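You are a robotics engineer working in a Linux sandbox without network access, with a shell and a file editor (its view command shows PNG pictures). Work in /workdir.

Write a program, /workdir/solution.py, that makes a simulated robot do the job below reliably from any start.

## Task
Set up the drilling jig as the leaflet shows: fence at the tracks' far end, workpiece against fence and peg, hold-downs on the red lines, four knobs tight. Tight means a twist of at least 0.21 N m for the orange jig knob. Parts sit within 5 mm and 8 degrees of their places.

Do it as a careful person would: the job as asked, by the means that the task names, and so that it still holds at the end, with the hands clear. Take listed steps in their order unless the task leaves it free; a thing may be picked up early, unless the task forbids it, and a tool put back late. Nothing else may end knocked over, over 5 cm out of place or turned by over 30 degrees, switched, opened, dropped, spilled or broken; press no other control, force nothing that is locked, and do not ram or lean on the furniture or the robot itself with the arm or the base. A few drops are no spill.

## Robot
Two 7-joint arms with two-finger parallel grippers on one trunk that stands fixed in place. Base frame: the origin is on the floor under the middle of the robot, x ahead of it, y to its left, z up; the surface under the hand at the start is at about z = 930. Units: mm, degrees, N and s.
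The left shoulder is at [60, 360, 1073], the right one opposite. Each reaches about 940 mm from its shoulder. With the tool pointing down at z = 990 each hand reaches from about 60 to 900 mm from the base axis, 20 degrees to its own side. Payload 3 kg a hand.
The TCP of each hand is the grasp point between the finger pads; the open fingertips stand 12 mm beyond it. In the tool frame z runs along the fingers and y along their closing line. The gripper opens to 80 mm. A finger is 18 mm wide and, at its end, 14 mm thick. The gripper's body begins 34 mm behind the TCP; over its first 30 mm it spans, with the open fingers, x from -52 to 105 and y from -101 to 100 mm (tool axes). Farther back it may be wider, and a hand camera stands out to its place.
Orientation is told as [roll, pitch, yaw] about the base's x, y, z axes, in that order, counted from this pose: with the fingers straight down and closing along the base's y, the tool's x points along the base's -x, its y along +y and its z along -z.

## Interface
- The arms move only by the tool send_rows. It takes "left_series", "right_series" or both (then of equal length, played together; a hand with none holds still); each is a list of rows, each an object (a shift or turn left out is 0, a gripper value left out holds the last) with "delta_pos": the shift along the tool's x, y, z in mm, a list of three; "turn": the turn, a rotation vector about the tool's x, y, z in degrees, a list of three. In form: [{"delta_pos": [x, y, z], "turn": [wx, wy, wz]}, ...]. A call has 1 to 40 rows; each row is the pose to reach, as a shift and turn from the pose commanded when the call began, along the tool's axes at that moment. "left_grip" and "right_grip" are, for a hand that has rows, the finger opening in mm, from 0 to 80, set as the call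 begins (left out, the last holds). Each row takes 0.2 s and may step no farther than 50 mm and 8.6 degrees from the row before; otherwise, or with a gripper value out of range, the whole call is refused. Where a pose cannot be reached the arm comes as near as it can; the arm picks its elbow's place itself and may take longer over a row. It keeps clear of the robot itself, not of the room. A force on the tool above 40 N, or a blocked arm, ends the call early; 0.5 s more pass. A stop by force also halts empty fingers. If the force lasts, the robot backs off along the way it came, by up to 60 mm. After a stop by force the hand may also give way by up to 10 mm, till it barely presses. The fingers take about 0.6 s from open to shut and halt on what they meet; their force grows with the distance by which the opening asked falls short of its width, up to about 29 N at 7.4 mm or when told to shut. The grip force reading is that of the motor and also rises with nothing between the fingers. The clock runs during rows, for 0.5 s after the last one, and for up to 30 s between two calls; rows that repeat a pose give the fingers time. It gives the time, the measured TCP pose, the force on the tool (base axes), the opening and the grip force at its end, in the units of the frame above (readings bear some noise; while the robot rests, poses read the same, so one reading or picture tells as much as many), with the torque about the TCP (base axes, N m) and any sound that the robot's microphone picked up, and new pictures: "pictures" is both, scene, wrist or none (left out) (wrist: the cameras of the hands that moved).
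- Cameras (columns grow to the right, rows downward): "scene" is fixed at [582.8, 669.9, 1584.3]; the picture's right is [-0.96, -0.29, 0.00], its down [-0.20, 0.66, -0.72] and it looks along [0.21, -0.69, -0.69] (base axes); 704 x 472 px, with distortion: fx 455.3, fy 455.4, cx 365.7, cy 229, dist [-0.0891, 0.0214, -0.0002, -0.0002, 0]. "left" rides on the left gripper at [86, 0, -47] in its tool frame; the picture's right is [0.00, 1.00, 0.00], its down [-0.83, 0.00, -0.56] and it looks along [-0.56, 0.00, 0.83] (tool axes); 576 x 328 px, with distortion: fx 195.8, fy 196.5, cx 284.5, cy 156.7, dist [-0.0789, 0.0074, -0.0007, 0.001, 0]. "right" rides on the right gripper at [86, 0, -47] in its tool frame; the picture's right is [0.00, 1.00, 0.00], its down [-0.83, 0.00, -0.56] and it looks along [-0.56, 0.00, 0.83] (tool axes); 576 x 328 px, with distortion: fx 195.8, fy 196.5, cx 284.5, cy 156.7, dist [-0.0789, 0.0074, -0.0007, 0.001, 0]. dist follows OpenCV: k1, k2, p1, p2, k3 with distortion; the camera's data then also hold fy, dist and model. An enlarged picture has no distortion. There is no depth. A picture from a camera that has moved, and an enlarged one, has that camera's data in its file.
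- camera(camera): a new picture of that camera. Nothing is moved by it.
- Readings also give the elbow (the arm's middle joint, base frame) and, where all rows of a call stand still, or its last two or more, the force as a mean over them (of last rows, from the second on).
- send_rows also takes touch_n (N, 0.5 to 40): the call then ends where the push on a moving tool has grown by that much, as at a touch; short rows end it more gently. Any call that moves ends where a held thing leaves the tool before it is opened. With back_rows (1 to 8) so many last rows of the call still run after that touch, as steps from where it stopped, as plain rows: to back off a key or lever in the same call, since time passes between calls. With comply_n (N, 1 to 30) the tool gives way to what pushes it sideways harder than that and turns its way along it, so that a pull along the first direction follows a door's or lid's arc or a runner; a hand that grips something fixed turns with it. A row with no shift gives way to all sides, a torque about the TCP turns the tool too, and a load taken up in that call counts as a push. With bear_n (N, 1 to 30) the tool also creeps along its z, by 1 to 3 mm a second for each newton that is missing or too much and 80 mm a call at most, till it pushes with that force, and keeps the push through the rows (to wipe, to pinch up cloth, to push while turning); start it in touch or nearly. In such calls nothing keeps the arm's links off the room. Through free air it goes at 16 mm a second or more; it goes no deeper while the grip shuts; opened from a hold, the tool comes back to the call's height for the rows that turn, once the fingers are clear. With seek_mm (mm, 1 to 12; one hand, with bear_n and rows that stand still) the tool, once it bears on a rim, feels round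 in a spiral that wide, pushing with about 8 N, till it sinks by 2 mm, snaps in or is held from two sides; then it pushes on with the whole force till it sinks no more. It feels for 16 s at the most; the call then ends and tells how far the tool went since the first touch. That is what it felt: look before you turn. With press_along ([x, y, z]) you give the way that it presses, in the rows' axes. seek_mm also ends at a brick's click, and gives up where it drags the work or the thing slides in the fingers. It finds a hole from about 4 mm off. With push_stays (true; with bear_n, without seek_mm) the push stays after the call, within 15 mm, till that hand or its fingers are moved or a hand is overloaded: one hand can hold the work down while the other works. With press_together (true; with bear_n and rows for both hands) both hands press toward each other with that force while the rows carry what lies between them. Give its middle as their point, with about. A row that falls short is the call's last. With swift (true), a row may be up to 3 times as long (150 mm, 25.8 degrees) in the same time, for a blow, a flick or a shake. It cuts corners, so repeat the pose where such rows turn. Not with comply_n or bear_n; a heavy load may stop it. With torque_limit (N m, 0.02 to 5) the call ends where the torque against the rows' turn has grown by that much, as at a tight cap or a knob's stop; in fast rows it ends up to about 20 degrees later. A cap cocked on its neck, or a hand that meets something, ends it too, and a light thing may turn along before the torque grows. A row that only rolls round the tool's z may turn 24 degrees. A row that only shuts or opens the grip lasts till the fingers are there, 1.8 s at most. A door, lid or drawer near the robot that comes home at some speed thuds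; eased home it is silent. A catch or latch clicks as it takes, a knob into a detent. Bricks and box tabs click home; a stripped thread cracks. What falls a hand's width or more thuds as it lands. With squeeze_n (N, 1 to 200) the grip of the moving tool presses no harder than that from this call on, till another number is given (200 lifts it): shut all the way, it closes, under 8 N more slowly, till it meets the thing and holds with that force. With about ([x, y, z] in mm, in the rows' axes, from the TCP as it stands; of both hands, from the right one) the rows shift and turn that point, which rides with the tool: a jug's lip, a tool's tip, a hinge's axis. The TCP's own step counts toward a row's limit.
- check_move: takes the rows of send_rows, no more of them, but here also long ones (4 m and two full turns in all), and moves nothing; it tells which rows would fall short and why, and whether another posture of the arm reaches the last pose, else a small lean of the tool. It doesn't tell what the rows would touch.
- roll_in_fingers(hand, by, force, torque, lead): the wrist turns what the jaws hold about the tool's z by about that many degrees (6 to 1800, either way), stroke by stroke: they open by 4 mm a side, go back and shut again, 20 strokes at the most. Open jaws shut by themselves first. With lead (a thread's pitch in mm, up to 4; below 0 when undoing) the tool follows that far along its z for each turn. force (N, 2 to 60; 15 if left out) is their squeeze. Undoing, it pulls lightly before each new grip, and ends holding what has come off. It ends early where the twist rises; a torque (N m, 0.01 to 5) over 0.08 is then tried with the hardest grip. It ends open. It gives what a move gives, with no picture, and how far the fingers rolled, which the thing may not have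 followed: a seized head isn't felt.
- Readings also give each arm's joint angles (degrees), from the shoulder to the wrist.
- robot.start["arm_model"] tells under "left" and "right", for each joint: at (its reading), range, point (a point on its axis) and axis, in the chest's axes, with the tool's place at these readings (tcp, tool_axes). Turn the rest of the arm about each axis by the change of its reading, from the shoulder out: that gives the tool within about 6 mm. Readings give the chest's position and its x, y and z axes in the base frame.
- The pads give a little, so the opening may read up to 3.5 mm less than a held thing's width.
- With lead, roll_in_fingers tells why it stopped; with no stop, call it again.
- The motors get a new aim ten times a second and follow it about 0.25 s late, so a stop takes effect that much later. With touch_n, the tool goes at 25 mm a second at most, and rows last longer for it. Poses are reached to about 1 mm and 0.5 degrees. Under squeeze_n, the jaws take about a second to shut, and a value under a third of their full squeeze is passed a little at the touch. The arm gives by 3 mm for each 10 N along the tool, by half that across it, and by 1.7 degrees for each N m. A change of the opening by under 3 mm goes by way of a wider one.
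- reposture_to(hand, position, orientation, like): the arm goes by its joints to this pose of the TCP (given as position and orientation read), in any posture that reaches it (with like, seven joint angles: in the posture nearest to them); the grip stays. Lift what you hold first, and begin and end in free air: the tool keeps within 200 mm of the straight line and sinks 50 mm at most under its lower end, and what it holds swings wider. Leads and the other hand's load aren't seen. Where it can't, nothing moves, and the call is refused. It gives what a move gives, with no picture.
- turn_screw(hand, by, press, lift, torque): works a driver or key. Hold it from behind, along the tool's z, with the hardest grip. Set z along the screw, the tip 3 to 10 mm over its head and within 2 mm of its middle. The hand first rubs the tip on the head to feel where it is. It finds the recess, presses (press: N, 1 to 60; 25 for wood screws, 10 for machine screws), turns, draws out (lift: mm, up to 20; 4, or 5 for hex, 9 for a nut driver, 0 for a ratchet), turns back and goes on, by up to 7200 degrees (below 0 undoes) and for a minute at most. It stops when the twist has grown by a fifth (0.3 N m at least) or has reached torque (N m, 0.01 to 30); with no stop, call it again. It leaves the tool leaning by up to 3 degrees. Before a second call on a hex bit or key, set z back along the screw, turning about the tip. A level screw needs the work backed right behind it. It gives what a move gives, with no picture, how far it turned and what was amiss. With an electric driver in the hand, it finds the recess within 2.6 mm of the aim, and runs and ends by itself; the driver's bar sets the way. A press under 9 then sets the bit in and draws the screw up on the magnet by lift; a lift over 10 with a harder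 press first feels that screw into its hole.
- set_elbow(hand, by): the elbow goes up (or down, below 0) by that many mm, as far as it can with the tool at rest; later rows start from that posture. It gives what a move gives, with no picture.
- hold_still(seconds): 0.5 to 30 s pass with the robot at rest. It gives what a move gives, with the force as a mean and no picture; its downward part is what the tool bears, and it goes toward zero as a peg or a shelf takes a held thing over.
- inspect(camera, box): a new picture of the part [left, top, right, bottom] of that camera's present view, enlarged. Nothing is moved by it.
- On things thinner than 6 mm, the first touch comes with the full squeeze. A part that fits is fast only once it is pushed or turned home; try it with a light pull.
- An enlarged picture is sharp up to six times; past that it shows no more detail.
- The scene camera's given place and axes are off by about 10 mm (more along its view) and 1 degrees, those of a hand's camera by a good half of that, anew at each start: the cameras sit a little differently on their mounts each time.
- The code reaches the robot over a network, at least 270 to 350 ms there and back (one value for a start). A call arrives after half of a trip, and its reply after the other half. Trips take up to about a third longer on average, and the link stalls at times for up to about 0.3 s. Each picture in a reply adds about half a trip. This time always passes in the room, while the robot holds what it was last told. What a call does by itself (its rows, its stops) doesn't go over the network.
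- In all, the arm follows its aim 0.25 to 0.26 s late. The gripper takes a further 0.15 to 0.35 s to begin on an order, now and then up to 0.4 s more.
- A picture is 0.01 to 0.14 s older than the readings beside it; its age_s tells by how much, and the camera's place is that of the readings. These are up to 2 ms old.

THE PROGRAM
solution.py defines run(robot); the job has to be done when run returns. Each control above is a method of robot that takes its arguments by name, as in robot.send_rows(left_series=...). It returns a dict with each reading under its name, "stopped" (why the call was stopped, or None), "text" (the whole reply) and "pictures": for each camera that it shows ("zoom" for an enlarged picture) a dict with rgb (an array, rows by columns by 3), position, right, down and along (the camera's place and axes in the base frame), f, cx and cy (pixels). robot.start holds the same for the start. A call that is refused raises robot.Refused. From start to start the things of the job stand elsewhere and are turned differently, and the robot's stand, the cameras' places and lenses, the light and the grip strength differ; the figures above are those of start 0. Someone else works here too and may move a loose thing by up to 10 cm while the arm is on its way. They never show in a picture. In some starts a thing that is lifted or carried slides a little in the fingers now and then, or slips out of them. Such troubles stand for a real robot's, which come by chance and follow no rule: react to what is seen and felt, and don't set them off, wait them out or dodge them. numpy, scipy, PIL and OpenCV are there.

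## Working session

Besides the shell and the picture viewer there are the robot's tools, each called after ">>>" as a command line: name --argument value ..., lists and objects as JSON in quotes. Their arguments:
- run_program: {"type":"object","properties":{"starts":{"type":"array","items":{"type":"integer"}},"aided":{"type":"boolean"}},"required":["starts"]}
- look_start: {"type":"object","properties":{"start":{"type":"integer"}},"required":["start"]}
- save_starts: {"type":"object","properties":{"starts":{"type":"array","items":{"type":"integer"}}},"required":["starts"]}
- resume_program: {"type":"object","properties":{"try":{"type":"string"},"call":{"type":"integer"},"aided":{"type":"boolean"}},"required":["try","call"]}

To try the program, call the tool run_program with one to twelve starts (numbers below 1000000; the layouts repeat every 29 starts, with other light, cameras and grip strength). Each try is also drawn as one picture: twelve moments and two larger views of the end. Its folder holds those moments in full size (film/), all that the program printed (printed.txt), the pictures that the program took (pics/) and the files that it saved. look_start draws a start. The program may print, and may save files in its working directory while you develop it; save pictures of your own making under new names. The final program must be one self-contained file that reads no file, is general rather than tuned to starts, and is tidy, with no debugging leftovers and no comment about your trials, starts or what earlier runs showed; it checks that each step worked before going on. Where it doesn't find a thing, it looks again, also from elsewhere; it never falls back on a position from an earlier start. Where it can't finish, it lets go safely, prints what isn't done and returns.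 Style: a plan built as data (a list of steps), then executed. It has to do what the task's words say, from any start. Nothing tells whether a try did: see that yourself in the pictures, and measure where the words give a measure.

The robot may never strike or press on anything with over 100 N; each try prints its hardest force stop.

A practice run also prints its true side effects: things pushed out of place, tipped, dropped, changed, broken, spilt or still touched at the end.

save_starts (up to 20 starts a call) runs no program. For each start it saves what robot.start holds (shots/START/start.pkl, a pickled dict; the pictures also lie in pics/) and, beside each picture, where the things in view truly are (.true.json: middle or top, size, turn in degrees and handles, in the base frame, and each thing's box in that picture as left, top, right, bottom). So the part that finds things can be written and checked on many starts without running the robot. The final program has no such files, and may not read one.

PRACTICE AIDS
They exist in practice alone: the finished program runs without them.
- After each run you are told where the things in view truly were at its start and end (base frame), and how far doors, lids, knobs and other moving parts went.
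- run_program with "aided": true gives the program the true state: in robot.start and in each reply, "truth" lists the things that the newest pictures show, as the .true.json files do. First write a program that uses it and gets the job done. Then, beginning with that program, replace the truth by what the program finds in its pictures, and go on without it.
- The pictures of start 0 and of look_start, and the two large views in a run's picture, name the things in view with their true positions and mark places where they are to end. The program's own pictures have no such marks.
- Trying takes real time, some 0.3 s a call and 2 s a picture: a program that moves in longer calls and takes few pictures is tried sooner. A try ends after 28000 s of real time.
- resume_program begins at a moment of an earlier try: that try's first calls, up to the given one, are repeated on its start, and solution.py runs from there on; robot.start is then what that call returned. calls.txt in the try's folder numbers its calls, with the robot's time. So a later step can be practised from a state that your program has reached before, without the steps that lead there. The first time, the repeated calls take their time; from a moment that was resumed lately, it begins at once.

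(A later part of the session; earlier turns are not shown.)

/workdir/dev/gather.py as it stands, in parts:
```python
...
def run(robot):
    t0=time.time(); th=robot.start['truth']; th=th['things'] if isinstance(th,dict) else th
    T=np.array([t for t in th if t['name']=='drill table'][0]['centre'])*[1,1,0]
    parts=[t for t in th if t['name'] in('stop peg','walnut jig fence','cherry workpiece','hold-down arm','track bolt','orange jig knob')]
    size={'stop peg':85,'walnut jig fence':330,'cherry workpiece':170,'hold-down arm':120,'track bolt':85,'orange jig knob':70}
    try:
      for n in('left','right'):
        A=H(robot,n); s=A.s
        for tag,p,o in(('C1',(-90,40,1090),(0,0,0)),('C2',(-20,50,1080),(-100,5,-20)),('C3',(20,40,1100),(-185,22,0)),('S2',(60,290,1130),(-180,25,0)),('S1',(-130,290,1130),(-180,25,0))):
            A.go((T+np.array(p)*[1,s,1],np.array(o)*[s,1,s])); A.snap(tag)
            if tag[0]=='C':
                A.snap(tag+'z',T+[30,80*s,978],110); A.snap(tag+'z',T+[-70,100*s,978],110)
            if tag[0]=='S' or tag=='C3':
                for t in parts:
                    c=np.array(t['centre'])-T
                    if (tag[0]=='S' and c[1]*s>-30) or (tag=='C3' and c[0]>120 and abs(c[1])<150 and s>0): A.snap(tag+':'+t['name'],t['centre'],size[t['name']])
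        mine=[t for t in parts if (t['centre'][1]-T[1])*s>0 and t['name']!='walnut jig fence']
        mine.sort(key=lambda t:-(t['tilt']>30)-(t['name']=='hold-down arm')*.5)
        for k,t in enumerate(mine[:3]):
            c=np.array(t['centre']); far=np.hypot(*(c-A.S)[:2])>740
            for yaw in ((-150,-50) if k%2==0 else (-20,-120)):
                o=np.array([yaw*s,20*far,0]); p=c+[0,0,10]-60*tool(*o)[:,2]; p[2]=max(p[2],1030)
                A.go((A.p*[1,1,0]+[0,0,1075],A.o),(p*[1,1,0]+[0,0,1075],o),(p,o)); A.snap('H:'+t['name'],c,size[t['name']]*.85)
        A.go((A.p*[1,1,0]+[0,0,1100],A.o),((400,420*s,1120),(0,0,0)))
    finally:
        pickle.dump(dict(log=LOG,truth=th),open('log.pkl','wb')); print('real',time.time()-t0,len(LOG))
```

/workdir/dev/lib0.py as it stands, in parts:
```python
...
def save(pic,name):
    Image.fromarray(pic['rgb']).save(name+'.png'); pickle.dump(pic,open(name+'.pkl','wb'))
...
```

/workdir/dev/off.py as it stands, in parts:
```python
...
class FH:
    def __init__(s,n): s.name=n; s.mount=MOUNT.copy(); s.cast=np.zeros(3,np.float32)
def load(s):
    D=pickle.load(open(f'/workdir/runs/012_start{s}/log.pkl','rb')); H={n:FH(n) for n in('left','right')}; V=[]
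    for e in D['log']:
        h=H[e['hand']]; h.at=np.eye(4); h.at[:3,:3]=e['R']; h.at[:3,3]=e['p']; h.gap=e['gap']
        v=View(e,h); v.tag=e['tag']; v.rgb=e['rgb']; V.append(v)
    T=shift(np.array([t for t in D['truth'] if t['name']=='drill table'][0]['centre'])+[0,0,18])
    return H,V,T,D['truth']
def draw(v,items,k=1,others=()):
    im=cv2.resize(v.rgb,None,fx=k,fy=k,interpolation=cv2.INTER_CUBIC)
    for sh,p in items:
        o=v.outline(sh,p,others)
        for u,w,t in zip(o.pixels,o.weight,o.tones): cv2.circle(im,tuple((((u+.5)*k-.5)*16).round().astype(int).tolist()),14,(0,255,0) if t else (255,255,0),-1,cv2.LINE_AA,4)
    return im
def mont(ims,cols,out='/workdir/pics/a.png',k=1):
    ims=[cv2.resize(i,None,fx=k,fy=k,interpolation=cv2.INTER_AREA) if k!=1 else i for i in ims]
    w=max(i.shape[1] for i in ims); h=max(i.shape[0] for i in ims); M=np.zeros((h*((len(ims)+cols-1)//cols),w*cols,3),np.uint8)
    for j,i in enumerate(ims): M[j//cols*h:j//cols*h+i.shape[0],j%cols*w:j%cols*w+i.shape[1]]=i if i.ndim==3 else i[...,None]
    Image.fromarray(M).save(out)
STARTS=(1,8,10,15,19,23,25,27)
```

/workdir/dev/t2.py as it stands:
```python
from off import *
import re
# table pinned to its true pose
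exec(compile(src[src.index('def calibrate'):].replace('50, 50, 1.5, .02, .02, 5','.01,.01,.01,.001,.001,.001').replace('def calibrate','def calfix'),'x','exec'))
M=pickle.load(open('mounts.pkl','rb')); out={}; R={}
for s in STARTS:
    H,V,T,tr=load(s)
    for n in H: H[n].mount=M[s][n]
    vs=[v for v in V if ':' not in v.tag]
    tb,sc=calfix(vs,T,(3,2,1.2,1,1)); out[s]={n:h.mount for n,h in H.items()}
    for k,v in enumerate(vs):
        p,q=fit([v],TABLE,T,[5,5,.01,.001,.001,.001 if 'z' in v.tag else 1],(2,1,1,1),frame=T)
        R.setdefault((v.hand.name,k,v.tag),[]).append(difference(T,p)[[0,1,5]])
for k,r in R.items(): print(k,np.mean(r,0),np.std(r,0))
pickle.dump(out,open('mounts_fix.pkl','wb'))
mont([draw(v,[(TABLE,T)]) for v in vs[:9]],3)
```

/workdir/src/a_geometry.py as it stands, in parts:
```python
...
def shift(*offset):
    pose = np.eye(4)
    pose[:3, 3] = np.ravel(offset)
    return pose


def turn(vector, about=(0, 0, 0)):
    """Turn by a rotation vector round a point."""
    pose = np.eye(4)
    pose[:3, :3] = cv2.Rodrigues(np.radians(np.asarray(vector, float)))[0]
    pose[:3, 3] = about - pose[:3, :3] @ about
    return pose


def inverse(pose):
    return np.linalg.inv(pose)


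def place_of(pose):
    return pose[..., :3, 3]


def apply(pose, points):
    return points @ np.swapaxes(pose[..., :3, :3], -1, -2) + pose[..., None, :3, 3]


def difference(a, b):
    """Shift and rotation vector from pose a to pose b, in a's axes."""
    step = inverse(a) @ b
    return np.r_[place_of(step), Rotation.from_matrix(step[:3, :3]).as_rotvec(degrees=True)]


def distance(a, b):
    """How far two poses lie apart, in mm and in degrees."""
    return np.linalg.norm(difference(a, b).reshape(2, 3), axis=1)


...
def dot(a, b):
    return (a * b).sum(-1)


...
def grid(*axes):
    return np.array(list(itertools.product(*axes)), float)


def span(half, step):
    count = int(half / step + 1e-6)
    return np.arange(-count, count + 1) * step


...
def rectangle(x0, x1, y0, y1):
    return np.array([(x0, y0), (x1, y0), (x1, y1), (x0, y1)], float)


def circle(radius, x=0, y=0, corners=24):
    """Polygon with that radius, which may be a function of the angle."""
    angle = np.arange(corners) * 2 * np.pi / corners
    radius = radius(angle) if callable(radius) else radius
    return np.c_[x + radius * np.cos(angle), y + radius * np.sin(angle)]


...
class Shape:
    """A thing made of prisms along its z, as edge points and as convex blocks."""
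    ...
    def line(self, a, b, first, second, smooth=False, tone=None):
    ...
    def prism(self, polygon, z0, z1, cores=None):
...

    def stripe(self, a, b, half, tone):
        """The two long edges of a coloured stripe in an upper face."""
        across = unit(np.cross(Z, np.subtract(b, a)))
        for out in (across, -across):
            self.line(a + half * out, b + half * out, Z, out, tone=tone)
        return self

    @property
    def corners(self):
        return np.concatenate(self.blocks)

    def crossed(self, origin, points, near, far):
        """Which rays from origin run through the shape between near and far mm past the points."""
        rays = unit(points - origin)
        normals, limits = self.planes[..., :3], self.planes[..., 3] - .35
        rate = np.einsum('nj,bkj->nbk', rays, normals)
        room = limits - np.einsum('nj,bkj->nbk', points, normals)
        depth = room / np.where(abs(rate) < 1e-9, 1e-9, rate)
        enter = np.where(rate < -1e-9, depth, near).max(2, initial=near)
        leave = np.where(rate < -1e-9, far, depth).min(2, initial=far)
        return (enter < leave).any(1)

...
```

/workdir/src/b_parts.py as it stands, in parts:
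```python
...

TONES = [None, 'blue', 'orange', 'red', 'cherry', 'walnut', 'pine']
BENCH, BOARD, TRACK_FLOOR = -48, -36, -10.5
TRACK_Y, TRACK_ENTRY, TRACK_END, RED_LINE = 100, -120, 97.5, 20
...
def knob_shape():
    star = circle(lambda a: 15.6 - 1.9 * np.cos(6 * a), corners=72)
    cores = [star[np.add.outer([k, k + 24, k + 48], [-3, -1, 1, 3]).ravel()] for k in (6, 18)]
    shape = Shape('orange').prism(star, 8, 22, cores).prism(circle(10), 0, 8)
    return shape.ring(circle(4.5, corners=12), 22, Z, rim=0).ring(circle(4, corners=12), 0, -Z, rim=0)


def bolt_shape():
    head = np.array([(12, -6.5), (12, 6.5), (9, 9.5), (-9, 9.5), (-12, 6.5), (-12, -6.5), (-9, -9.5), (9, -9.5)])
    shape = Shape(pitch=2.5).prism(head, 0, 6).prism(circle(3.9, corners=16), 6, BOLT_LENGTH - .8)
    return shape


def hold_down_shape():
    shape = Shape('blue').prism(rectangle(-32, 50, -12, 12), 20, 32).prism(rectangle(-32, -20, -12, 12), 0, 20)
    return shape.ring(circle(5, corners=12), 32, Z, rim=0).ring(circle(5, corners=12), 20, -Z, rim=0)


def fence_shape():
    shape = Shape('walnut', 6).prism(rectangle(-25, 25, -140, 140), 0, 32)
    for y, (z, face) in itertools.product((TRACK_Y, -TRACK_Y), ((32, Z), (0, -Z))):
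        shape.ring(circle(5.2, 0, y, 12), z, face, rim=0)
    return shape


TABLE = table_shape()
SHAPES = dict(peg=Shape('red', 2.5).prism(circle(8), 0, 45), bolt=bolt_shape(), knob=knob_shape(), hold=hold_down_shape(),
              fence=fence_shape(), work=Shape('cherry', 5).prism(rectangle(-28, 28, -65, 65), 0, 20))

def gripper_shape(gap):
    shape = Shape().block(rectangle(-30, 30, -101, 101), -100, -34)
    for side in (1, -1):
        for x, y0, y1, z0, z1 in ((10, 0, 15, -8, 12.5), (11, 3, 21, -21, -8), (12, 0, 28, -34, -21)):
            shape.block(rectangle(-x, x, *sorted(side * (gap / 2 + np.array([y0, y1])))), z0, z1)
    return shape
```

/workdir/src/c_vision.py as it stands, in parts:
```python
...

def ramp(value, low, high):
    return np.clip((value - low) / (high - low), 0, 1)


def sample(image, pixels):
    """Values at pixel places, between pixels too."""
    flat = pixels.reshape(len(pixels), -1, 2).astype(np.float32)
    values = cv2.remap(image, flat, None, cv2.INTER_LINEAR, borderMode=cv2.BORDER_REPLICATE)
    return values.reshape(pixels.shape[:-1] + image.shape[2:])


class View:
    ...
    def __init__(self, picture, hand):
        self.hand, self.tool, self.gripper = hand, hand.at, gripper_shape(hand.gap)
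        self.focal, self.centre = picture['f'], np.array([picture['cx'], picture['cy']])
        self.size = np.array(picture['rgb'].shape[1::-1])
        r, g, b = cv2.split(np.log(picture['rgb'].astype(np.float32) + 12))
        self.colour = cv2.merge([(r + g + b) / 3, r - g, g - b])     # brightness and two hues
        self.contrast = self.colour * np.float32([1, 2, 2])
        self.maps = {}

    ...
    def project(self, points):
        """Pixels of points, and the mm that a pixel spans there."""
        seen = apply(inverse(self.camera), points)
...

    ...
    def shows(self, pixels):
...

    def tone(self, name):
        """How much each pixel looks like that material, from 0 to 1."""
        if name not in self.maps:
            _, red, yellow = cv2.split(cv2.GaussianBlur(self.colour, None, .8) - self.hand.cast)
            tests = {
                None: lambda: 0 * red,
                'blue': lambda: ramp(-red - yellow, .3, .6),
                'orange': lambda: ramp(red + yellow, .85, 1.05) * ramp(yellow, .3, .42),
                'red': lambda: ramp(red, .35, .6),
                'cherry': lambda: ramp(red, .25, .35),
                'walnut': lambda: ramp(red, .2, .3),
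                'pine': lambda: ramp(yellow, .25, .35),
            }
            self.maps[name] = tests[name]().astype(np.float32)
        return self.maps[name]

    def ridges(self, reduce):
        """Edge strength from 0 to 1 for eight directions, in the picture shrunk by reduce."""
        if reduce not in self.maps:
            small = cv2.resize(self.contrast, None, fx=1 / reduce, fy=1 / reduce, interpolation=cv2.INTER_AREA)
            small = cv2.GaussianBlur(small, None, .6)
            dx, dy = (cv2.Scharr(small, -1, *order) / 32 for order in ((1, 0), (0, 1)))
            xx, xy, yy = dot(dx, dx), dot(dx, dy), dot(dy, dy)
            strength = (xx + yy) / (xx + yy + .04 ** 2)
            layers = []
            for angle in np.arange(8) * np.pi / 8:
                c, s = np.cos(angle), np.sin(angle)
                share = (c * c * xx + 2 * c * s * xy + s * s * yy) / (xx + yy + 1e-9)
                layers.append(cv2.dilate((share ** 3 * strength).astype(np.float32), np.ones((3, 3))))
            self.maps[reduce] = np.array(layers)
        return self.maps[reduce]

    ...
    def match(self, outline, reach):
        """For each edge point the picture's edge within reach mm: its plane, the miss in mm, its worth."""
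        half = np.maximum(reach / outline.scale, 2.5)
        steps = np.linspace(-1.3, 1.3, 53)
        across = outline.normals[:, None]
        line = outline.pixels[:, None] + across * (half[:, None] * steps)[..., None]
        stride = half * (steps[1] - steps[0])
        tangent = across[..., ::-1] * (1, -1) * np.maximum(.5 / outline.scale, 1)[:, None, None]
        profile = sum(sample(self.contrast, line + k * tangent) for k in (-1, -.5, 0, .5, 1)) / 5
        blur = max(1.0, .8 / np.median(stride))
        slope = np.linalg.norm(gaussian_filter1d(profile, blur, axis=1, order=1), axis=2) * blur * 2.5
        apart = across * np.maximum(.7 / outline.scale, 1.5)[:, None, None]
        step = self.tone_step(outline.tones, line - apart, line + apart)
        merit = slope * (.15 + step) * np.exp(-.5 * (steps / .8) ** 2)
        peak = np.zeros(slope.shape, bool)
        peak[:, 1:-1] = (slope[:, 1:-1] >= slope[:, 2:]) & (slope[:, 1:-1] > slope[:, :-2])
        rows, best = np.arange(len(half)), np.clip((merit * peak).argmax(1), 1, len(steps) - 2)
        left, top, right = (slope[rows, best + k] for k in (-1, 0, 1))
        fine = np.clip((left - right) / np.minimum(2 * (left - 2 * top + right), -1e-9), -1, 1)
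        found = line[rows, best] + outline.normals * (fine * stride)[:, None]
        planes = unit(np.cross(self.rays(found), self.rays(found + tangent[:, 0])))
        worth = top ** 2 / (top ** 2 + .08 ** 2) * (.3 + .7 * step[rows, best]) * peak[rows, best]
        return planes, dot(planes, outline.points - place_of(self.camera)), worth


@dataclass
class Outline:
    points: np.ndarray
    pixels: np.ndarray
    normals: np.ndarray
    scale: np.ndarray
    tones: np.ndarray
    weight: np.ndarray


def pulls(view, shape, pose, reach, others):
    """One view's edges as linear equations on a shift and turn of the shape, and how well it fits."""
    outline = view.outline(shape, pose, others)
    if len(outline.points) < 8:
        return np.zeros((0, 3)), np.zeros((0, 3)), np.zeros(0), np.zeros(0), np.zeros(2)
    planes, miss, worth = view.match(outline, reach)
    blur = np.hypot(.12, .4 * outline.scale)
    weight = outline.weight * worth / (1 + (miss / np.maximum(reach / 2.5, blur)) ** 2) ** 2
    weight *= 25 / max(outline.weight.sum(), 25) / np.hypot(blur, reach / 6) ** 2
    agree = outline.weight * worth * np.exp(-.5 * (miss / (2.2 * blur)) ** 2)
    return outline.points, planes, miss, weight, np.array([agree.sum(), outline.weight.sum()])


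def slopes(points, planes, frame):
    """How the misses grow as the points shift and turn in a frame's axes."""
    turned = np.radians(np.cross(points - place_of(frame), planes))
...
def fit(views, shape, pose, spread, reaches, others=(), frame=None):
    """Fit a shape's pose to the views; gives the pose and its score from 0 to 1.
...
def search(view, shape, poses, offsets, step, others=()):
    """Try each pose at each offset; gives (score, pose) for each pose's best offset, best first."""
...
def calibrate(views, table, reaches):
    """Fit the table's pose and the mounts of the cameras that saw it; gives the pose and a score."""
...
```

View /workdir/pics/a.png

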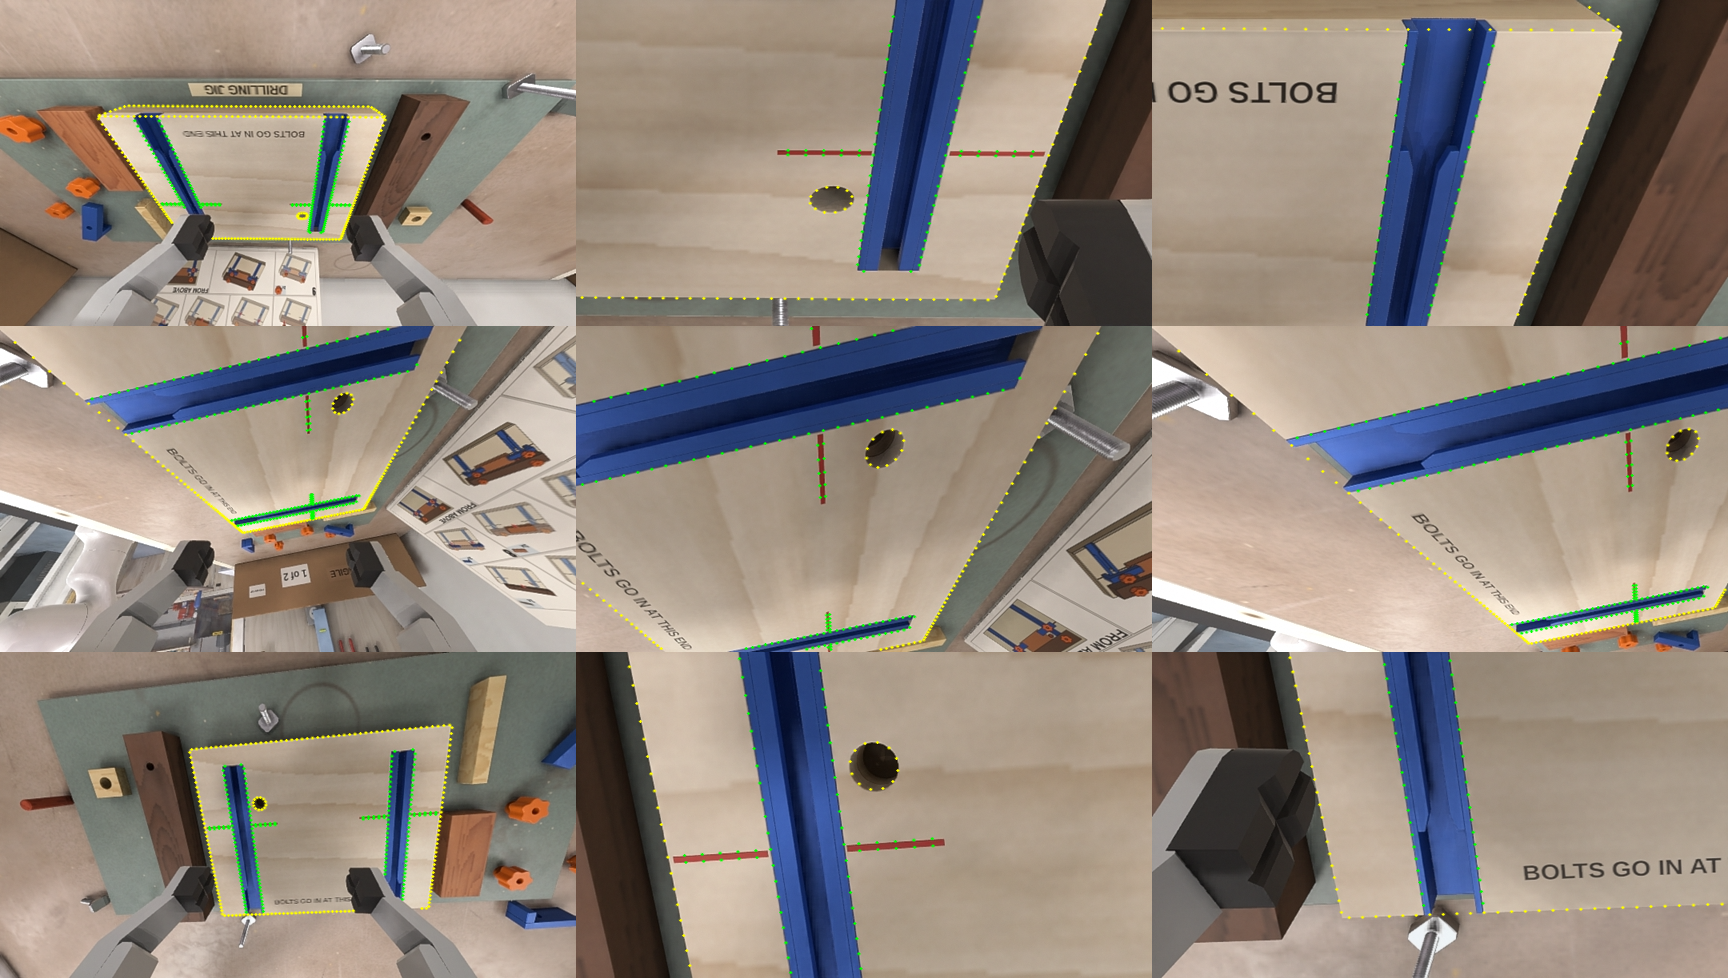

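```bash
cd /workdir && python3 - <<'E'
s=open('src/c_vision.py').read()
s=s.replace("""        r, g, b = cv2.split(np.log(picture['rgb'].astype(np.float32) + 12))
        self.colour = cv2.merge([(r + g + b) / 3, r - g, g - b])     # brightness and two hues
        self.contrast = self.colour * np.float32([1, 2, 2])
""","""        self.light = picture['rgb'].astype(np.float32) + 12
        self.colour = np.log(self.light) @ OPPONENTS
""")
s=s.replace("""

def ramp(""","""OPPONENTS = np.float32([[1 / 3, 1, 0], [1 / 3, -1, 1], [1 / 3, 0, -1]])     # rgb to brightness and two hues
STRESS = np.float32([1, 2, 2])                                              # shadows change brightness, not hue


def ramp(""",1)
s=s.replace("cv2.resize(self.contrast,","cv2.resize(self.colour * STRESS,")
s=s.replace("""        profile = sum(sample(self.contrast, line + k * tangent) for k in (-1, -.5, 0, .5, 1)) / 5
""","""        profile = sum(sample(self.light, line + k * tangent) for k in (-1, -.5, 0, .5, 1))
        profile = (profile / profile.mean(1, keepdims=True)) @ OPPONENTS * STRESS
""")
open('src/c_vision.py','w').write(s)
E
cd dev && cat > t3.py <<'E'
from off import *
M=pickle.load(open('mounts.pkl','rb'))
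D={s:load(s) for s in STARTS}
for dc,sel in ((0,''),(-.5,''),(.5,''),(0,'z')):
  E=[];S=[]
  for s in STARTS:
    H,V,T,tr=D[s]
    for n in H: H[n].mount=M[s][n]
    vs=[v for v in V if ':' not in v.tag and v.tag.endswith(sel)]
    for v in vs: v.centre=v.centre+dc
    tb,sc=calibrate(vs,T,(3,2,1.2,1,1,1,1)); E.append(difference(T,tb)); S.append(np.mean(sc))
    for v in vs: v.centre=v.centre-dc
  print(dc,sel,np.mean(E,0),np.std(E,0),np.mean(S))
E
python3 t3.py
```

```text
0  [ 0.09 -0.01  0.39  0.01 -0.   -0.05] [0.15 0.15 0.58 0.02 0.02 0.05] 0.7869151845238938
-0.5  [ 0.01 -0.03  0.57  0.01 -0.   -0.03] [0.14 0.17 0.7  0.02 0.02 0.05] 0.8045931498400619
0.5  [ 0.14  0.02  0.26  0.   -0.   -0.06] [0.15 0.13 0.46 0.03 0.03 0.09] 0.7416180224176532
0 z [ 0.05 -0.02  0.39  0.   -0.01 -0.04] [0.16 0.17 0.62 0.02 0.02 0.11] 0.8185498186156246
```

```bash
cd /workdir && sed -i "s/np.array(\[picture\['cx'\], picture\['cy'\]\])/np.array([picture['cx'], picture['cy']]) - .5/" src/c_vision.py && cd dev && python3 t2.py >/dev/null && cat > t4.py <<'E'
from off import *
M=pickle.load(open('mounts_fix.pkl','rb'))
pts={}
for s in STARTS:
    H,V,T,tr=load(s)
    for n in H: H[n].mount=M[s][n]
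    def col(v,P):
        u,_=v.project(P); ok=v.shows(u)
        b=inverse(v.tool); ok&=~v.gripper.crossed(place_of(v.hand.mount),apply(b,P),-999,0)
        return sample(cv2.GaussianBlur(v.colour,None,1),u[ok]) if ok.sum() else np.zeros((0,3))
    for n in H:
        vs=[v for v in V if v.hand.name==n]
        top=np.concatenate([col(v,apply(T,grid(span(80,20),span(60,20),[0]))) for v in vs if v.tag[0]=='C']); ref=np.median(top,0)
        for v in vs:
            def add(k,P):
                c=col(v,P)
                if len(c): pts.setdefault(k,[]).append(c-ref*[0,1,1] if k in('top','board','bench') else np.median(c,0)[None]-ref*[0,1,1])
            add('top',apply(T,grid(span(80,40),span(60,30),[0]))); add('board',apply(T,grid([135,200],[-100,-60,100],[-36]))); add('bench',apply(T,grid([-240,-200,0,100],[-480,480,-500],[-48])))
            add('pine',apply(T,grid([90,120,150],[-205],[-18]))); add('pine',apply(T,grid([85,115],[285,315],[-20]))); add('line',apply(T,grid([20],[60,70,130,-60,-70,-130],[0]))); add('track',apply(T,grid([-20,60],[90,110,-90,-110],[0])))
            for t in tr:
                if ':' in v.tag and v.tag.endswith(t['name']) or v.tag[0]=='S':
                    r=7 if 'knob' in t['name'] else 2
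                    if t['name'][:5] in('stop ','walnu','cherr','hold-','orang','track'): add(t['name'],np.array(t['centre'])+np.c_[circle(r,corners=8),np.zeros(8)+(8 if 'hold' in t['name'] and t['tilt']<60 else 0)])
        print(s,n,ref)
im=np.full((900,1100,3),255,np.uint8); f=lambda r,y:(int(450+r*400),int(550-y*450))
for g in np.arange(-1,1.6,.2):
    cv2.line(im,f(g,-1),f(g,1.3),(225,)*3); cv2.line(im,f(-1.2,g),f(1.7,g),(225,)*3); cv2.putText(im,'%.1f'%g,f(g,-.72),0,.4,(0,0,0)); cv2.putText(im,'%.1f'%g,f(-1.1,g),0,.4,(0,0,0))
C={'top':(200,200,200),'board':(0,160,100),'bench':(255,150,200),'pine':(200,200,0),'line':(255,0,255),'track':(0,200,255),'stop peg':(255,0,0),'walnut jig fence':(80,40,0),'cherry workpiece':(150,0,150),'hold-down arm':(0,0,255),'orange jig knob':(255,140,0),'track bolt':(0,0,0)}
for k,c in C.items():
    p=np.concatenate(pts[k]); print(k,len(p),np.percentile(p,[5,50,95],axis=0).T.ravel())
    for q in p: cv2.circle(im,f(q[1],q[2]),2,c,-1)
Image.fromarray(im).save('/workdir/pics/a.png')
E
python3 t4.py
```

```text
1 left [5.26 0.08 0.09]
1 right [5.35 0.07 0.09]
8 left [5.22 0.15 0.17]
8 right [5.38 0.11 0.16]
10 left [5.24 0.08 0.1 ]
10 right [5.42 0.08 0.1 ]
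15 left [5.17 0.13 0.14]
15 right [5.23 0.12 0.14]
19 left [5.11 0.09 0.08]
19 right [5.3  0.08 0.09]
23 left [5.2  0.11 0.13]
23 right [5.34 0.18 0.16]
25 left [5.27 0.02 0.07]
25 right [5.33 0.03 0.07]
27 left [5.13 0.1  0.12]
27 right [5.07 0.11 0.12]
top 3776 [ 5.02  5.29  5.48 -0.03  0.    0.03 -0.03  0.    0.03]
board 545 [ 4.38  4.81  5.33 -0.18 -0.12  0.02 -0.36 -0.03  0.02]
bench 540 [ 4.69  5.01  5.34 -0.02  0.05  0.08 -0.06 -0.    0.03]
pine 191 [ 4.51  5.01  5.24 -0.11  0.05  0.08 -0.03  0.14  0.2 ]
line 185 [ 4.45  4.95  5.26  0.1   0.27  0.79 -0.03  0.01  0.04]
track 214 [ 4.32  4.59  4.85 -0.47 -0.39 -0.28 -0.67 -0.62 -0.51]
stop peg 60 [4.   4.21 4.67 0.58 0.65 0.69 0.12 0.19 0.25]
walnut jig fence 39 [4.04 4.53 4.65 0.13 0.19 0.2  0.01 0.05 0.11]
cherry workpiece 64 [4.57 4.85 5.01 0.27 0.3  0.36 0.13 0.18 0.22]
hold-down arm 86 [ 3.58  4.38  4.89 -0.55 -0.46 -0.1  -0.83 -0.66 -0.31]
orange jig knob 217 [4.23 4.68 4.96 0.45 0.56 0.64 0.34 0.62 0.86]
track bolt 238 [ 4.56  4.96  5.43 -0.09 -0.06 -0.02 -0.13 -0.1  -0.08]
```

View /workdir/pics/a.png

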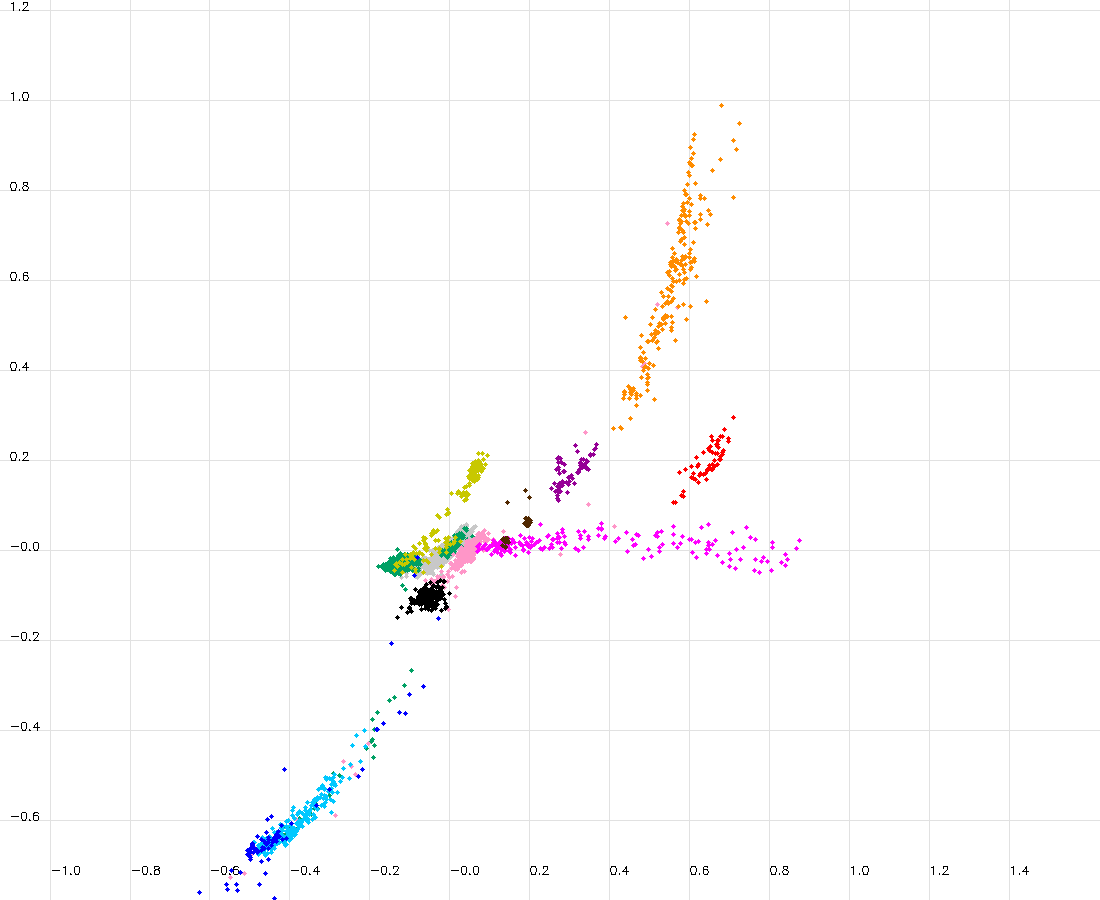

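```bash
cd /workdir && python3 - <<'E'
s=open('src/c_vision.py').read()
a=s.index("            _, red, yellow = cv2.split"); b=s.index("        return self.maps[name]")
s=s[:a]+"""            start, end, width = HUES[name]
            hue = cv2.GaussianBlur(self.colour, None, .8)[..., 1:] - self.hand.cast - np.float32(start)
            run = np.float32(end) - np.float32(start)
            off = hue - np.clip(hue @ run / (run @ run), 0, 1)[..., None] * run
            self.maps[name] = 1 / (1 + (dot(off, off) / width ** 2) ** 2)
"""+s[b:]
s=s.replace('''def ramp(value, low, high):
    return np.clip((value - low) / (high - low), 0, 1)


''','')
s+='''

def locate(kind, view, centre, radius, levels, others):
    """The best-fitting resting pose of a part within radius of centre, on one of the levels."""
    shape, step = KINDS[kind].shape, max(2.0, radius / 6)
    eye, poses = place_of(view.camera), []
    sight = (centre - eye) / (centre - eye)[2]

    def rest_on(pose, level):
        """The pose moved along the line of sight till it rests on the level."""
        return shift(sight * (level - apply(pose, shape.corners)[:, 2].min())) @ pose

    for rest, yaws in KINDS[kind].rests:
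        for yaw in yaws:
            pose = turn(Z * yaw) @ rest
            poses.append(rest_on(shift(centre - apply(pose, shape.middle[None])[0]) @ pose, np.mean(levels)))
    starts = []
    for _, pose in search(view, shape, poses, grid(span(radius, step), span(radius, step), [0]), step, others):
        if len(starts) < 5 and all(distance(pose, other)[1] > 22 for other in starts):
            starts.append(pose)
    reaches = np.array([2, 1.5, 1, .6, .4]) * step
    fits = [fit([view], shape, rest_on(pose, level), RESTING, reaches, others) for pose in starts for level in levels]
    fits = sorted(fits, key=lambda result: -result[1])[:3]
    return max((polish(kind, [view], pose, others) for pose, _ in fits), key=lambda result: result[1], default=(None, 0))


def polish(kind, views, pose, others):
    """Fine fit; the part is let lean or lie higher only if that fits clearly better."""
    shape = KINDS[kind].shape
    flat, score = fit(views, shape, pose, RESTING, (1.5, 1, .7, .7), others)
    free, better = fit(views, shape, flat, LEANING, (4, 3, 2, 1.5, 1, .7, .7), others)
    return (free, better - .06) if better - .06 > score else (flat, score)
'''
s=s.replace("STRESS = ","""RESTING = np.array([10, 10, .03, .03, .03, 15])                             # how far a pose may be off
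LEANING = np.array([10, 10, 4, 7, 7, 15])
STRESS = """)
open('src/c_vision.py','w').write(s)
s=open('src/a_geometry.py').read()
s=s.replace("""    def crossed(""","""    @property
    def middle(self):
        return (self.corners.min(0) + self.corners.max(0)) / 2

    def crossed(""")
open('src/a_geometry.py','w').write(s)
s=open('src/b_parts.py').read()
s=s.replace("TONES = [None, 'blue', 'orange', 'red', 'cherry', 'walnut', 'pine']\n","""# A material's hues (red against green, green against blue) beside the table top's: from, to, width.
HUES = dict(blue=((-.22, -.38), (-.8, -1.1), .2), orange=((.47, .36), (.72, 1.1), .11), red=((.55, .08), (.8, .2), .14),
            cherry=((.28, .14), (.37, .22), .07), walnut=((.15, .03), (.22, .09), .05),
            steel=((-.075, -.125), (-.035, -.11), .035))
TONES = [None, *HUES]
""")
a=s.index("SHAPES = "); b=s.index("def gripper_shape")
s=s[:a]+'''

@dataclass
class Kind:
    shape: Shape
    tone: str
    count: int
    rests: list        # (how it can lie, the yaws worth trying)


def lying(vector, period, step):
    return turn(np.array(vector, float)), np.arange(0, period, step)


KINDS = dict(
    fence=Kind(fence_shape(), 'walnut', 1, [lying(0 * Z, 180, 3)]),
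    work=Kind(Shape('cherry', 5).prism(rectangle(-28, 28, -65, 65), 0, 20), 'cherry', 1, [lying(0 * Z, 180, 5)]),
    hold=Kind(hold_down_shape(), 'blue', 2,
              [lying(tip, 360, 9) for tip in (16 * Y, 0 * Y, -16 * Y, -34 * Y, 90 * X, -90 * X, -90 * Y, 180 * X)]),
    knob=Kind(knob_shape(), 'orange', 4, [lying(0 * Z, 60, 12), lying(180 * X, 60, 12), lying(90 * Y, 360, 12)]),
    peg=Kind(Shape('red', 2.5).prism(circle(8), 0, 45), 'red', 1, [lying(0 * Z, 1, 1), lying(90 * Y, 180, 10)]),
    bolt=Kind(bolt_shape(), 'steel', 4, [lying(0 * Z, 180, 12), lying(98 * X, 360, 9), lying(101 * Y, 360, 9)]))


'''+s[b:]
open('src/b_parts.py','w').write(s)
s=open('dev/off.py').read()
s=s.replace("np.zeros(3,np.float32)","np.zeros(2,np.float32)")
s+='''
NM={'stop peg':'peg','walnut jig fence':'fence','cherry workpiece':'work','hold-down arm':'hold','track bolt':'bolt','orange jig knob':'knob'}
def loadc(s):
    H,V,T,tr=load(s); M=pickle.load(open('/workdir/dev/mounts_fix.pkl','rb'))
    for n in H:
        H[n].mount=M[s][n]; c=[]
        for v in V:
            if v.hand.name==n and v.tag[0]=='C' and ':' not in v.tag:
                u,_=v.project(apply(T,grid(span(80,20),span(60,20),[0]))); u=u[v.shows(u)]
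                if len(u): c.append(sample(v.colour,u))
        H[n].cast=np.median(np.concatenate(c),0)[1:]
    # which truth item each zoom was aimed at
    for v in V:
        v.t=None
        if ':' in v.tag:
            c=[t for t in tr if t['name']==v.tag.split(':')[1]]
            v.t=min(c,key=lambda t:np.linalg.norm(v.project(np.array([t['centre']]))[0][0]-v.size/2)); v.kind=NM[v.t['name']]
    return H,V,T,tr
'''
open('dev/off.py','w').write(s)
E
cd dev && cat > t5.py <<'E'
from off import *
rng=np.random.default_rng(0); kinds=sys.argv[1].split(','); res=[]; ims=[]
for s in STARTS:
    H,V,T,tr=loadc(s)
    for v in V:
        if v.t and v.kind in kinds:
            c=np.array(v.t['centre']); t0=time.time(); sh=KINDS[v.kind].shape
            if v.gripper.crossed(place_of(v.hand.mount),apply(inverse(v.tool),c[None]),-999,0)[0]: continue
            p,sc=locate(v.kind,v,c+np.r_[rng.uniform(-7,7,2),0],{'fence':40,'work':20}.get(v.kind,14),[930,942],[(TABLE,T)])
            if p is None: print(s,v.tag,'none'); continue
            e=apply(p,sh.middle[None])[0]-c; tl=np.degrees(np.arccos(np.clip(p[2,2],-1,1)))
            res.append((s,V.index(v),v.kind,p,sc,e))
            bad=np.linalg.norm(e)>2 or abs(tl-v.t['tilt'])>3
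            if bad or len(sys.argv)>2: print(len(ims),s,v.tag[:10],e,round(tl),v.t['tilt'],round(sc,2),round(time.time()-t0,2)); ims.append(draw(v,[(sh,p)]))
for k in kinds:
    r=[x for x in res if x[2]==k]; print(k,len(r),'score',np.percentile([x[4] for x in r],[0,10,50,100]),'err',np.median([abs(x[5]) for x in r],0))
pickle.dump(res,open(f'res_{kinds[0]}.pkl','wb'))
if ims: mont(ims[:24],4,k=.75)
E
python3 t5.py bolt
```

```text
0 1 S1:track b [-0.24 -1.72 -5.84] 0 0 0.64 0.28
1 1 S1:track b [-1.08 -0.03 -6.84] 0 0 0.67 0.29
2 1 H:track bo [-1.07 -1.18 -2.16] 98 98 0.48 0.28
3 1 H:track bo [-2.09 -0.94 -4.12] 2 0 0.65 0.28
4 8 C3:track b [  4.36   0.99 -12.9 ] 0 0 0.67 0.29
5 8 S2:track b [-0.67 -1.37 -3.42] 1 0 0.66 0.29
6 8 S2:track b [-0.78 -2.16 -0.9 ] 0 0 0.74 0.3
7 8 S1:track b [  3.49   4.43 -12.9 ] 0 0 0.64 0.29
8 10 S2:track b [-0.71  0.03 -4.29] 1 0 0.7 0.31
9 10 S1:track b [-0.92  0.77 -5.16] 0 0 0.66 0.3
10 10 H:track bo [ 2.41 -2.24 -3.27] 98 98 0.59 0.28
11 15 S2:track b [-11.97   0.56 -12.9 ] 0 0 0.76 0.27
12 15 S1:track b [ -2.36   1.83 -12.9 ] 0 0 0.63 0.3
13 15 S1:track b [ 2.28 -0.02 -0.9 ] 0 0 0.7 0.28
14 15 S1:track b [ 1.86 -0.33 -0.9 ] 0 0 0.68 0.28
15 15 S1:track b [ 1.24 -0.13 -9.16] 1 0 0.78 0.27
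16 15 H:track bo [-0.43 -1.76 -3.67] 1 0 0.72 0.28
17 15 H:track bo [-1.69 -1.53 -4.4 ] 1 0 0.7 0.28
18 15 S1:track b [ 1.69 -1.8  -0.9 ] 0 0 0.72 0.28
19 19 S2:track b [-1.75 -0.52 -6.37] 0 0 0.72 0.27
20 19 S1:track b [-0.71 -0.97 -5.93] 1 0 0.73 0.28
21 19 H:track bo [-1.82 -1.47 -3.23] 2 0 0.67 0.28
22 23 S1:track b [3.03 0.95 0.22] 98 98 0.68 0.26
23 23 S1:track b [2.36 0.74 0.22] 98 98 0.64 0.28
24 23 H:track bo [ 1.72 -0.59 -2.34] 98 98 0.51 0.28
25 25 S2:track b [ -3.25   0.92 -12.9 ] 0 0 0.62 0.29
26 25 S2:track b [ -4.2  -1.9 -12.9] 0 0 0.62 0.28
27 27 S2:track b [13.28  4.2  11.1 ] 0 0 0.73 0.23
28 27 S2:track b [-0.86  6.18 -0.78] 98 101 0.82 0.26
29 27 S1:track b [ -4.25   0.84 -12.9 ] 0 0 0.63 0.28
30 27 H:track bo [-1.03 -1.86  0.42] 101 101 0.55 0.27
31 27 H:track bo [ 0.79 -3.04 -2.25] 102 101 0.56 0.27
bolt 91 score [0.48 0.61 0.69 0.91] err [0.64 0.59 0.9 ]
```

View /workdir/pics/a.png

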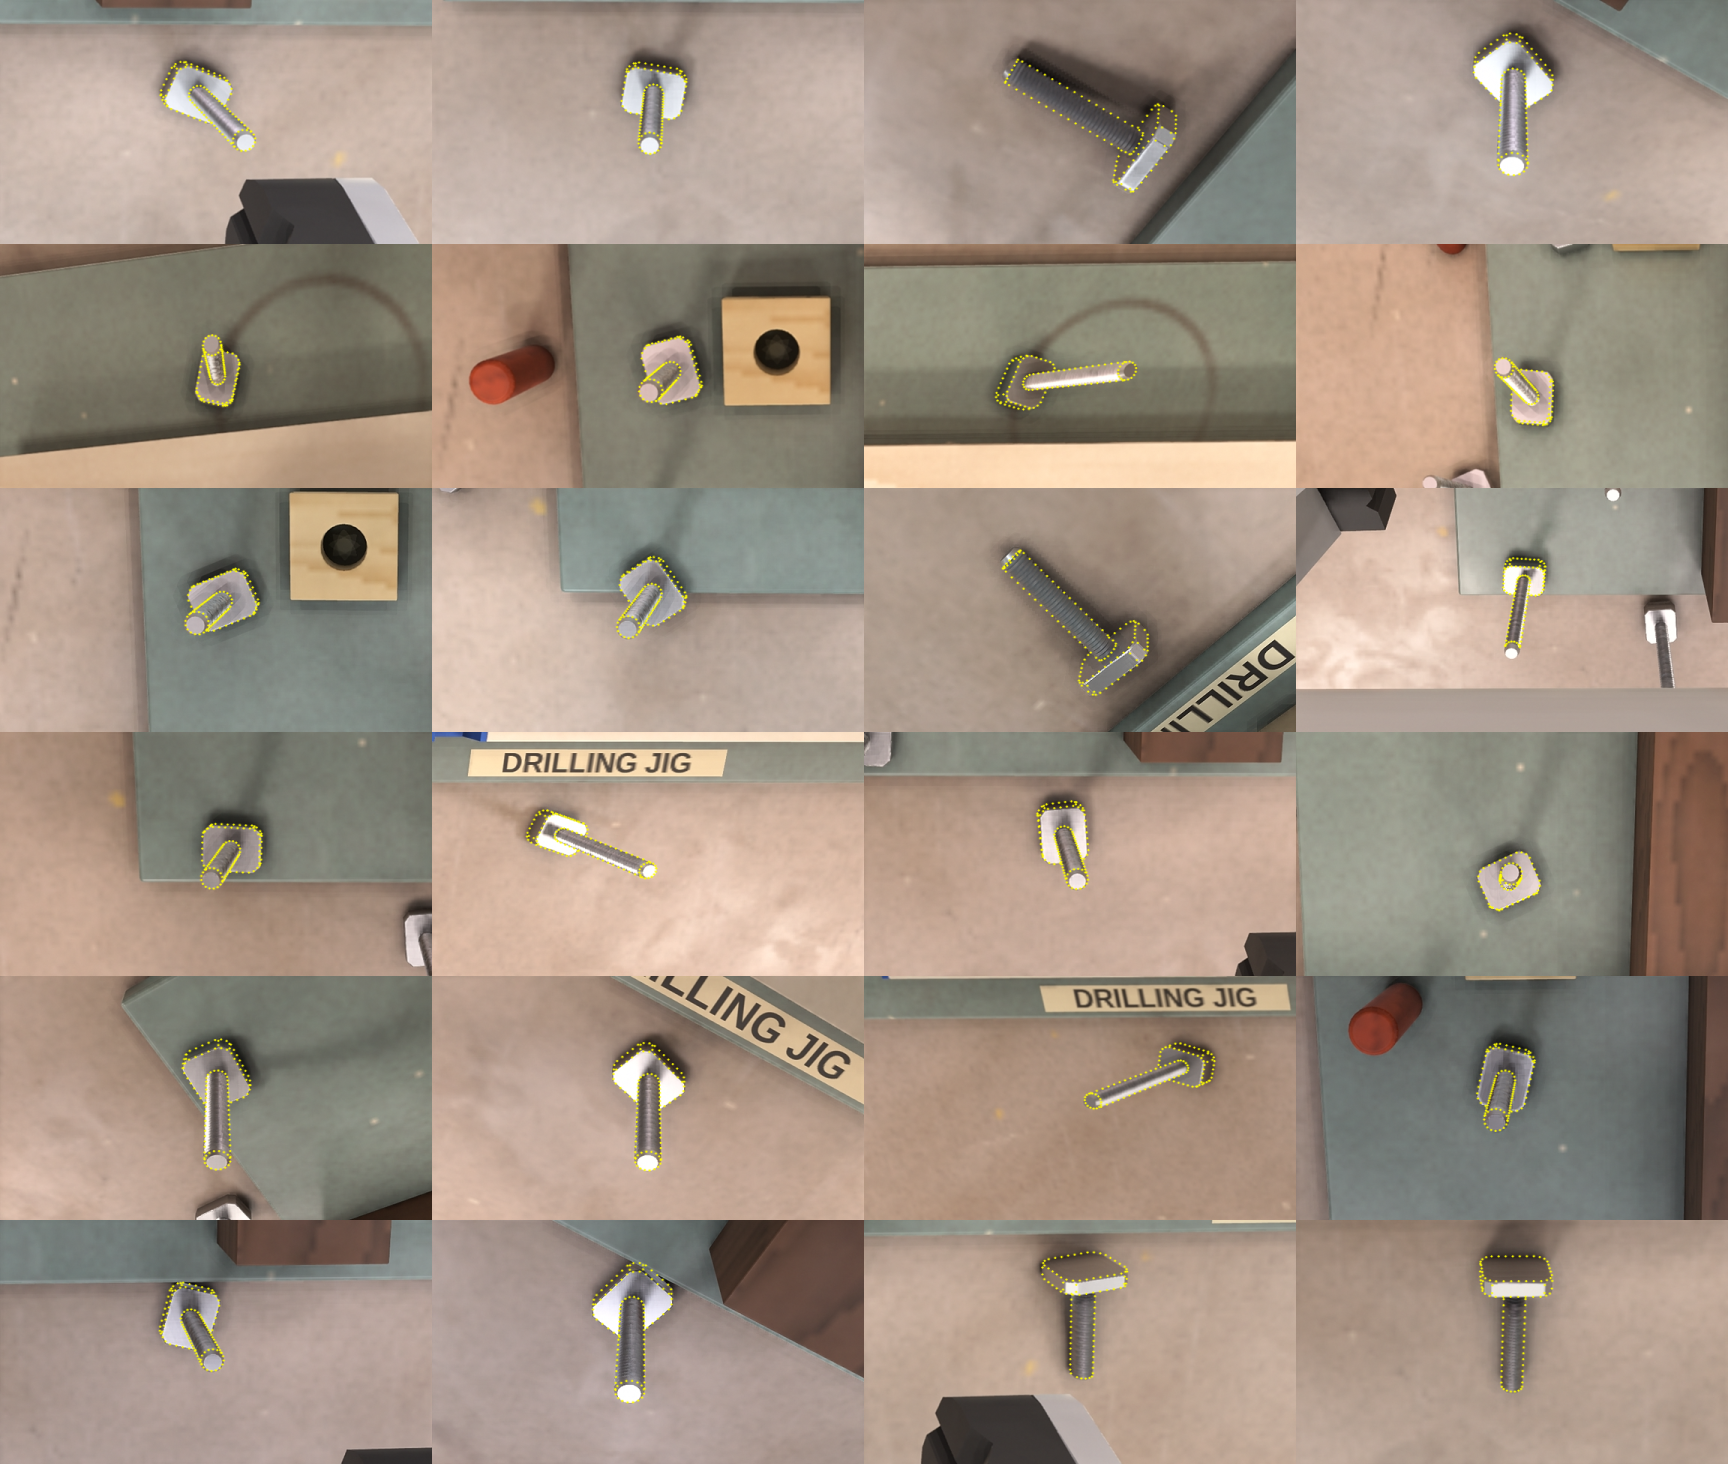

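```bash
cd /workdir/dev && for k in knob hold peg work fence; do python3 t5.py $k | tail -12; cp ../pics/a.png ../pics/$k.png; done
```

```text
21 23 S2:orange  [-2.64  0.23 -2.7 ] 1 0 0.73 0.3
22 25 S2:orange  [-2.61 -0.26 -3.14] 1 0 0.76 0.3
23 25 S2:orange  [-1.83  0.45 -2.91] 2 0 0.75 0.3
24 25 S1:orange  [-0.22 -2.39 -4.54] 1 0 0.78 0.3
25 25 H:orange j [ 0.93  0.95 -2.74] 179 180 0.73 0.3
26 27 S2:orange  [-2.74  0.83 -3.63] 1 0 0.79 0.29
27 27 S2:orange  [-0.52 -0.46 -2.25] 2 0 0.82 0.3
28 27 S1:orange  [-1.18 -0.99 -3.16] 90 90 0.78 0.3
29 27 S1:orange  [ 0.52  0.54 -3.16] 1 0 0.82 0.31
30 27 H:orange j [ 1.19  0.57 -1.73] 90 90 0.78 0.3
31 27 H:orange j [-0.95  1.08 -1.85] 90 90 0.62 0.29
knob 69 score [0.6  0.68 0.76 0.91] err [0.78 0.46 0.63]
14 19 S2:hold-do [-0.89  0.37 -2.4 ] 18 18 0.7 0.76
15 19 S1:hold-do [ 0.66 -0.48 -2.55] 18 18 0.61 0.78
16 19 H:hold-dow [ 1.84  0.22 -0.92] 15 16 0.71 0.78
17 25 S2:hold-do [-1.53  0.52 -2.46] 6 6 0.73 0.78
18 25 S1:hold-do [-0.69 -1.63 -3.23] 15 16 0.78 0.88
19 25 S1:hold-do [-0.18 -0.09 -2.09] 6 6 0.67 0.82
20 25 H:hold-dow [ 2.34 -0.59 -0.97] 16 16 0.84 0.71
21 25 H:hold-dow [ 0.13  1.04 -2.19] 15 16 0.75 0.74
22 25 H:hold-dow [-1.41  1.14 -1.74] 6 6 0.72 0.75
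23 25 H:hold-dow [ 0.2   2.8  16.27] 175 6 0.57 0.76
24 27 H:hold-dow [-1.33  0.86 -2.15] 91 90 0.77 0.76
hold 53 score [0.16 0.47 0.7  0.85] err [0.69 0.74 1.04]
0 1 H:stop peg [ 2.54 -0.65 -1.61] 1 0 0.81 0.15
1 8 H:stop peg [ 1.03 -1.03 -1.75] 2 0 0.78 0.15
2 10 H:stop peg [ 3.02 -0.45 -0.69] 2 0 0.75 0.15
3 15 S2:stop pe [-0.98 -2.32 -0.  ] 90 90 0.73 0.16
4 15 H:stop peg [ 1.64 -1.94 -4.85] 91 90 0.81 0.15
5 19 S1:stop pe [1.82 1.03 0.5 ] 0 0 0.78 0.15
6 23 S1:stop pe [ 3.44  3.33 -4.27] 94 90 0.79 0.16
7 23 H:stop peg [ 1.54 -1.16 -3.83] 91 90 0.82 0.15
8 25 H:stop peg [ 2.98 -2.41 -1.54] 1 0 0.83 0.16
9 27 S1:stop pe [ 0.25  2.06 -2.03] 2 0 0.74 0.16
10 27 H:stop peg [ 2.97 -0.83 -1.31] 1 0 0.81 0.15
peg 28 score [0.64 0.71 0.77 0.83] err [0.59 0.84 0.94]
0 8 S2:cherry  [-0.98  1.15 -2.22] 0 0 0.67 0.22
1 8 S1:cherry  [ 1.76 -0.11 -1.58] 1 0 0.86 0.24
2 10 S2:cherry  [-1.03  1.92 -2.61] 0 0 0.59 0.23
3 10 S1:cherry  [-0.11  1.24 -1.73] 0 0 0.78 0.24
4 15 S1:cherry  [ 0.78  0.21 -2.27] 1 0 0.77 0.26
5 25 S2:cherry  [-1.74  1.1  -2.28] 0 0 0.62 0.25
6 25 S1:cherry  [ 0.29  0.33 -2.52] 0 0 0.77 0.25
7 27 S2:cherry  [-1.2   1.2  -2.26] 0 0 0.76 0.24
8 27 S1:cherry  [-0.24  0.94 -2.04] 0 0 0.84 0.25
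work 22 score [0.49 0.59 0.76 0.86] err [0.51 0.43 1.59]
0 1 S1:walnut  [ 1.91  0.6  -0.  ] 0 0 0.67 0.32
1 8 S1:walnut  [-1.35 -3.36 -7.05] 8 0 0.72 0.34
fence 16 score [0.56 0.62 0.67 0.74] err [0.51 0.55 0.  ]
```

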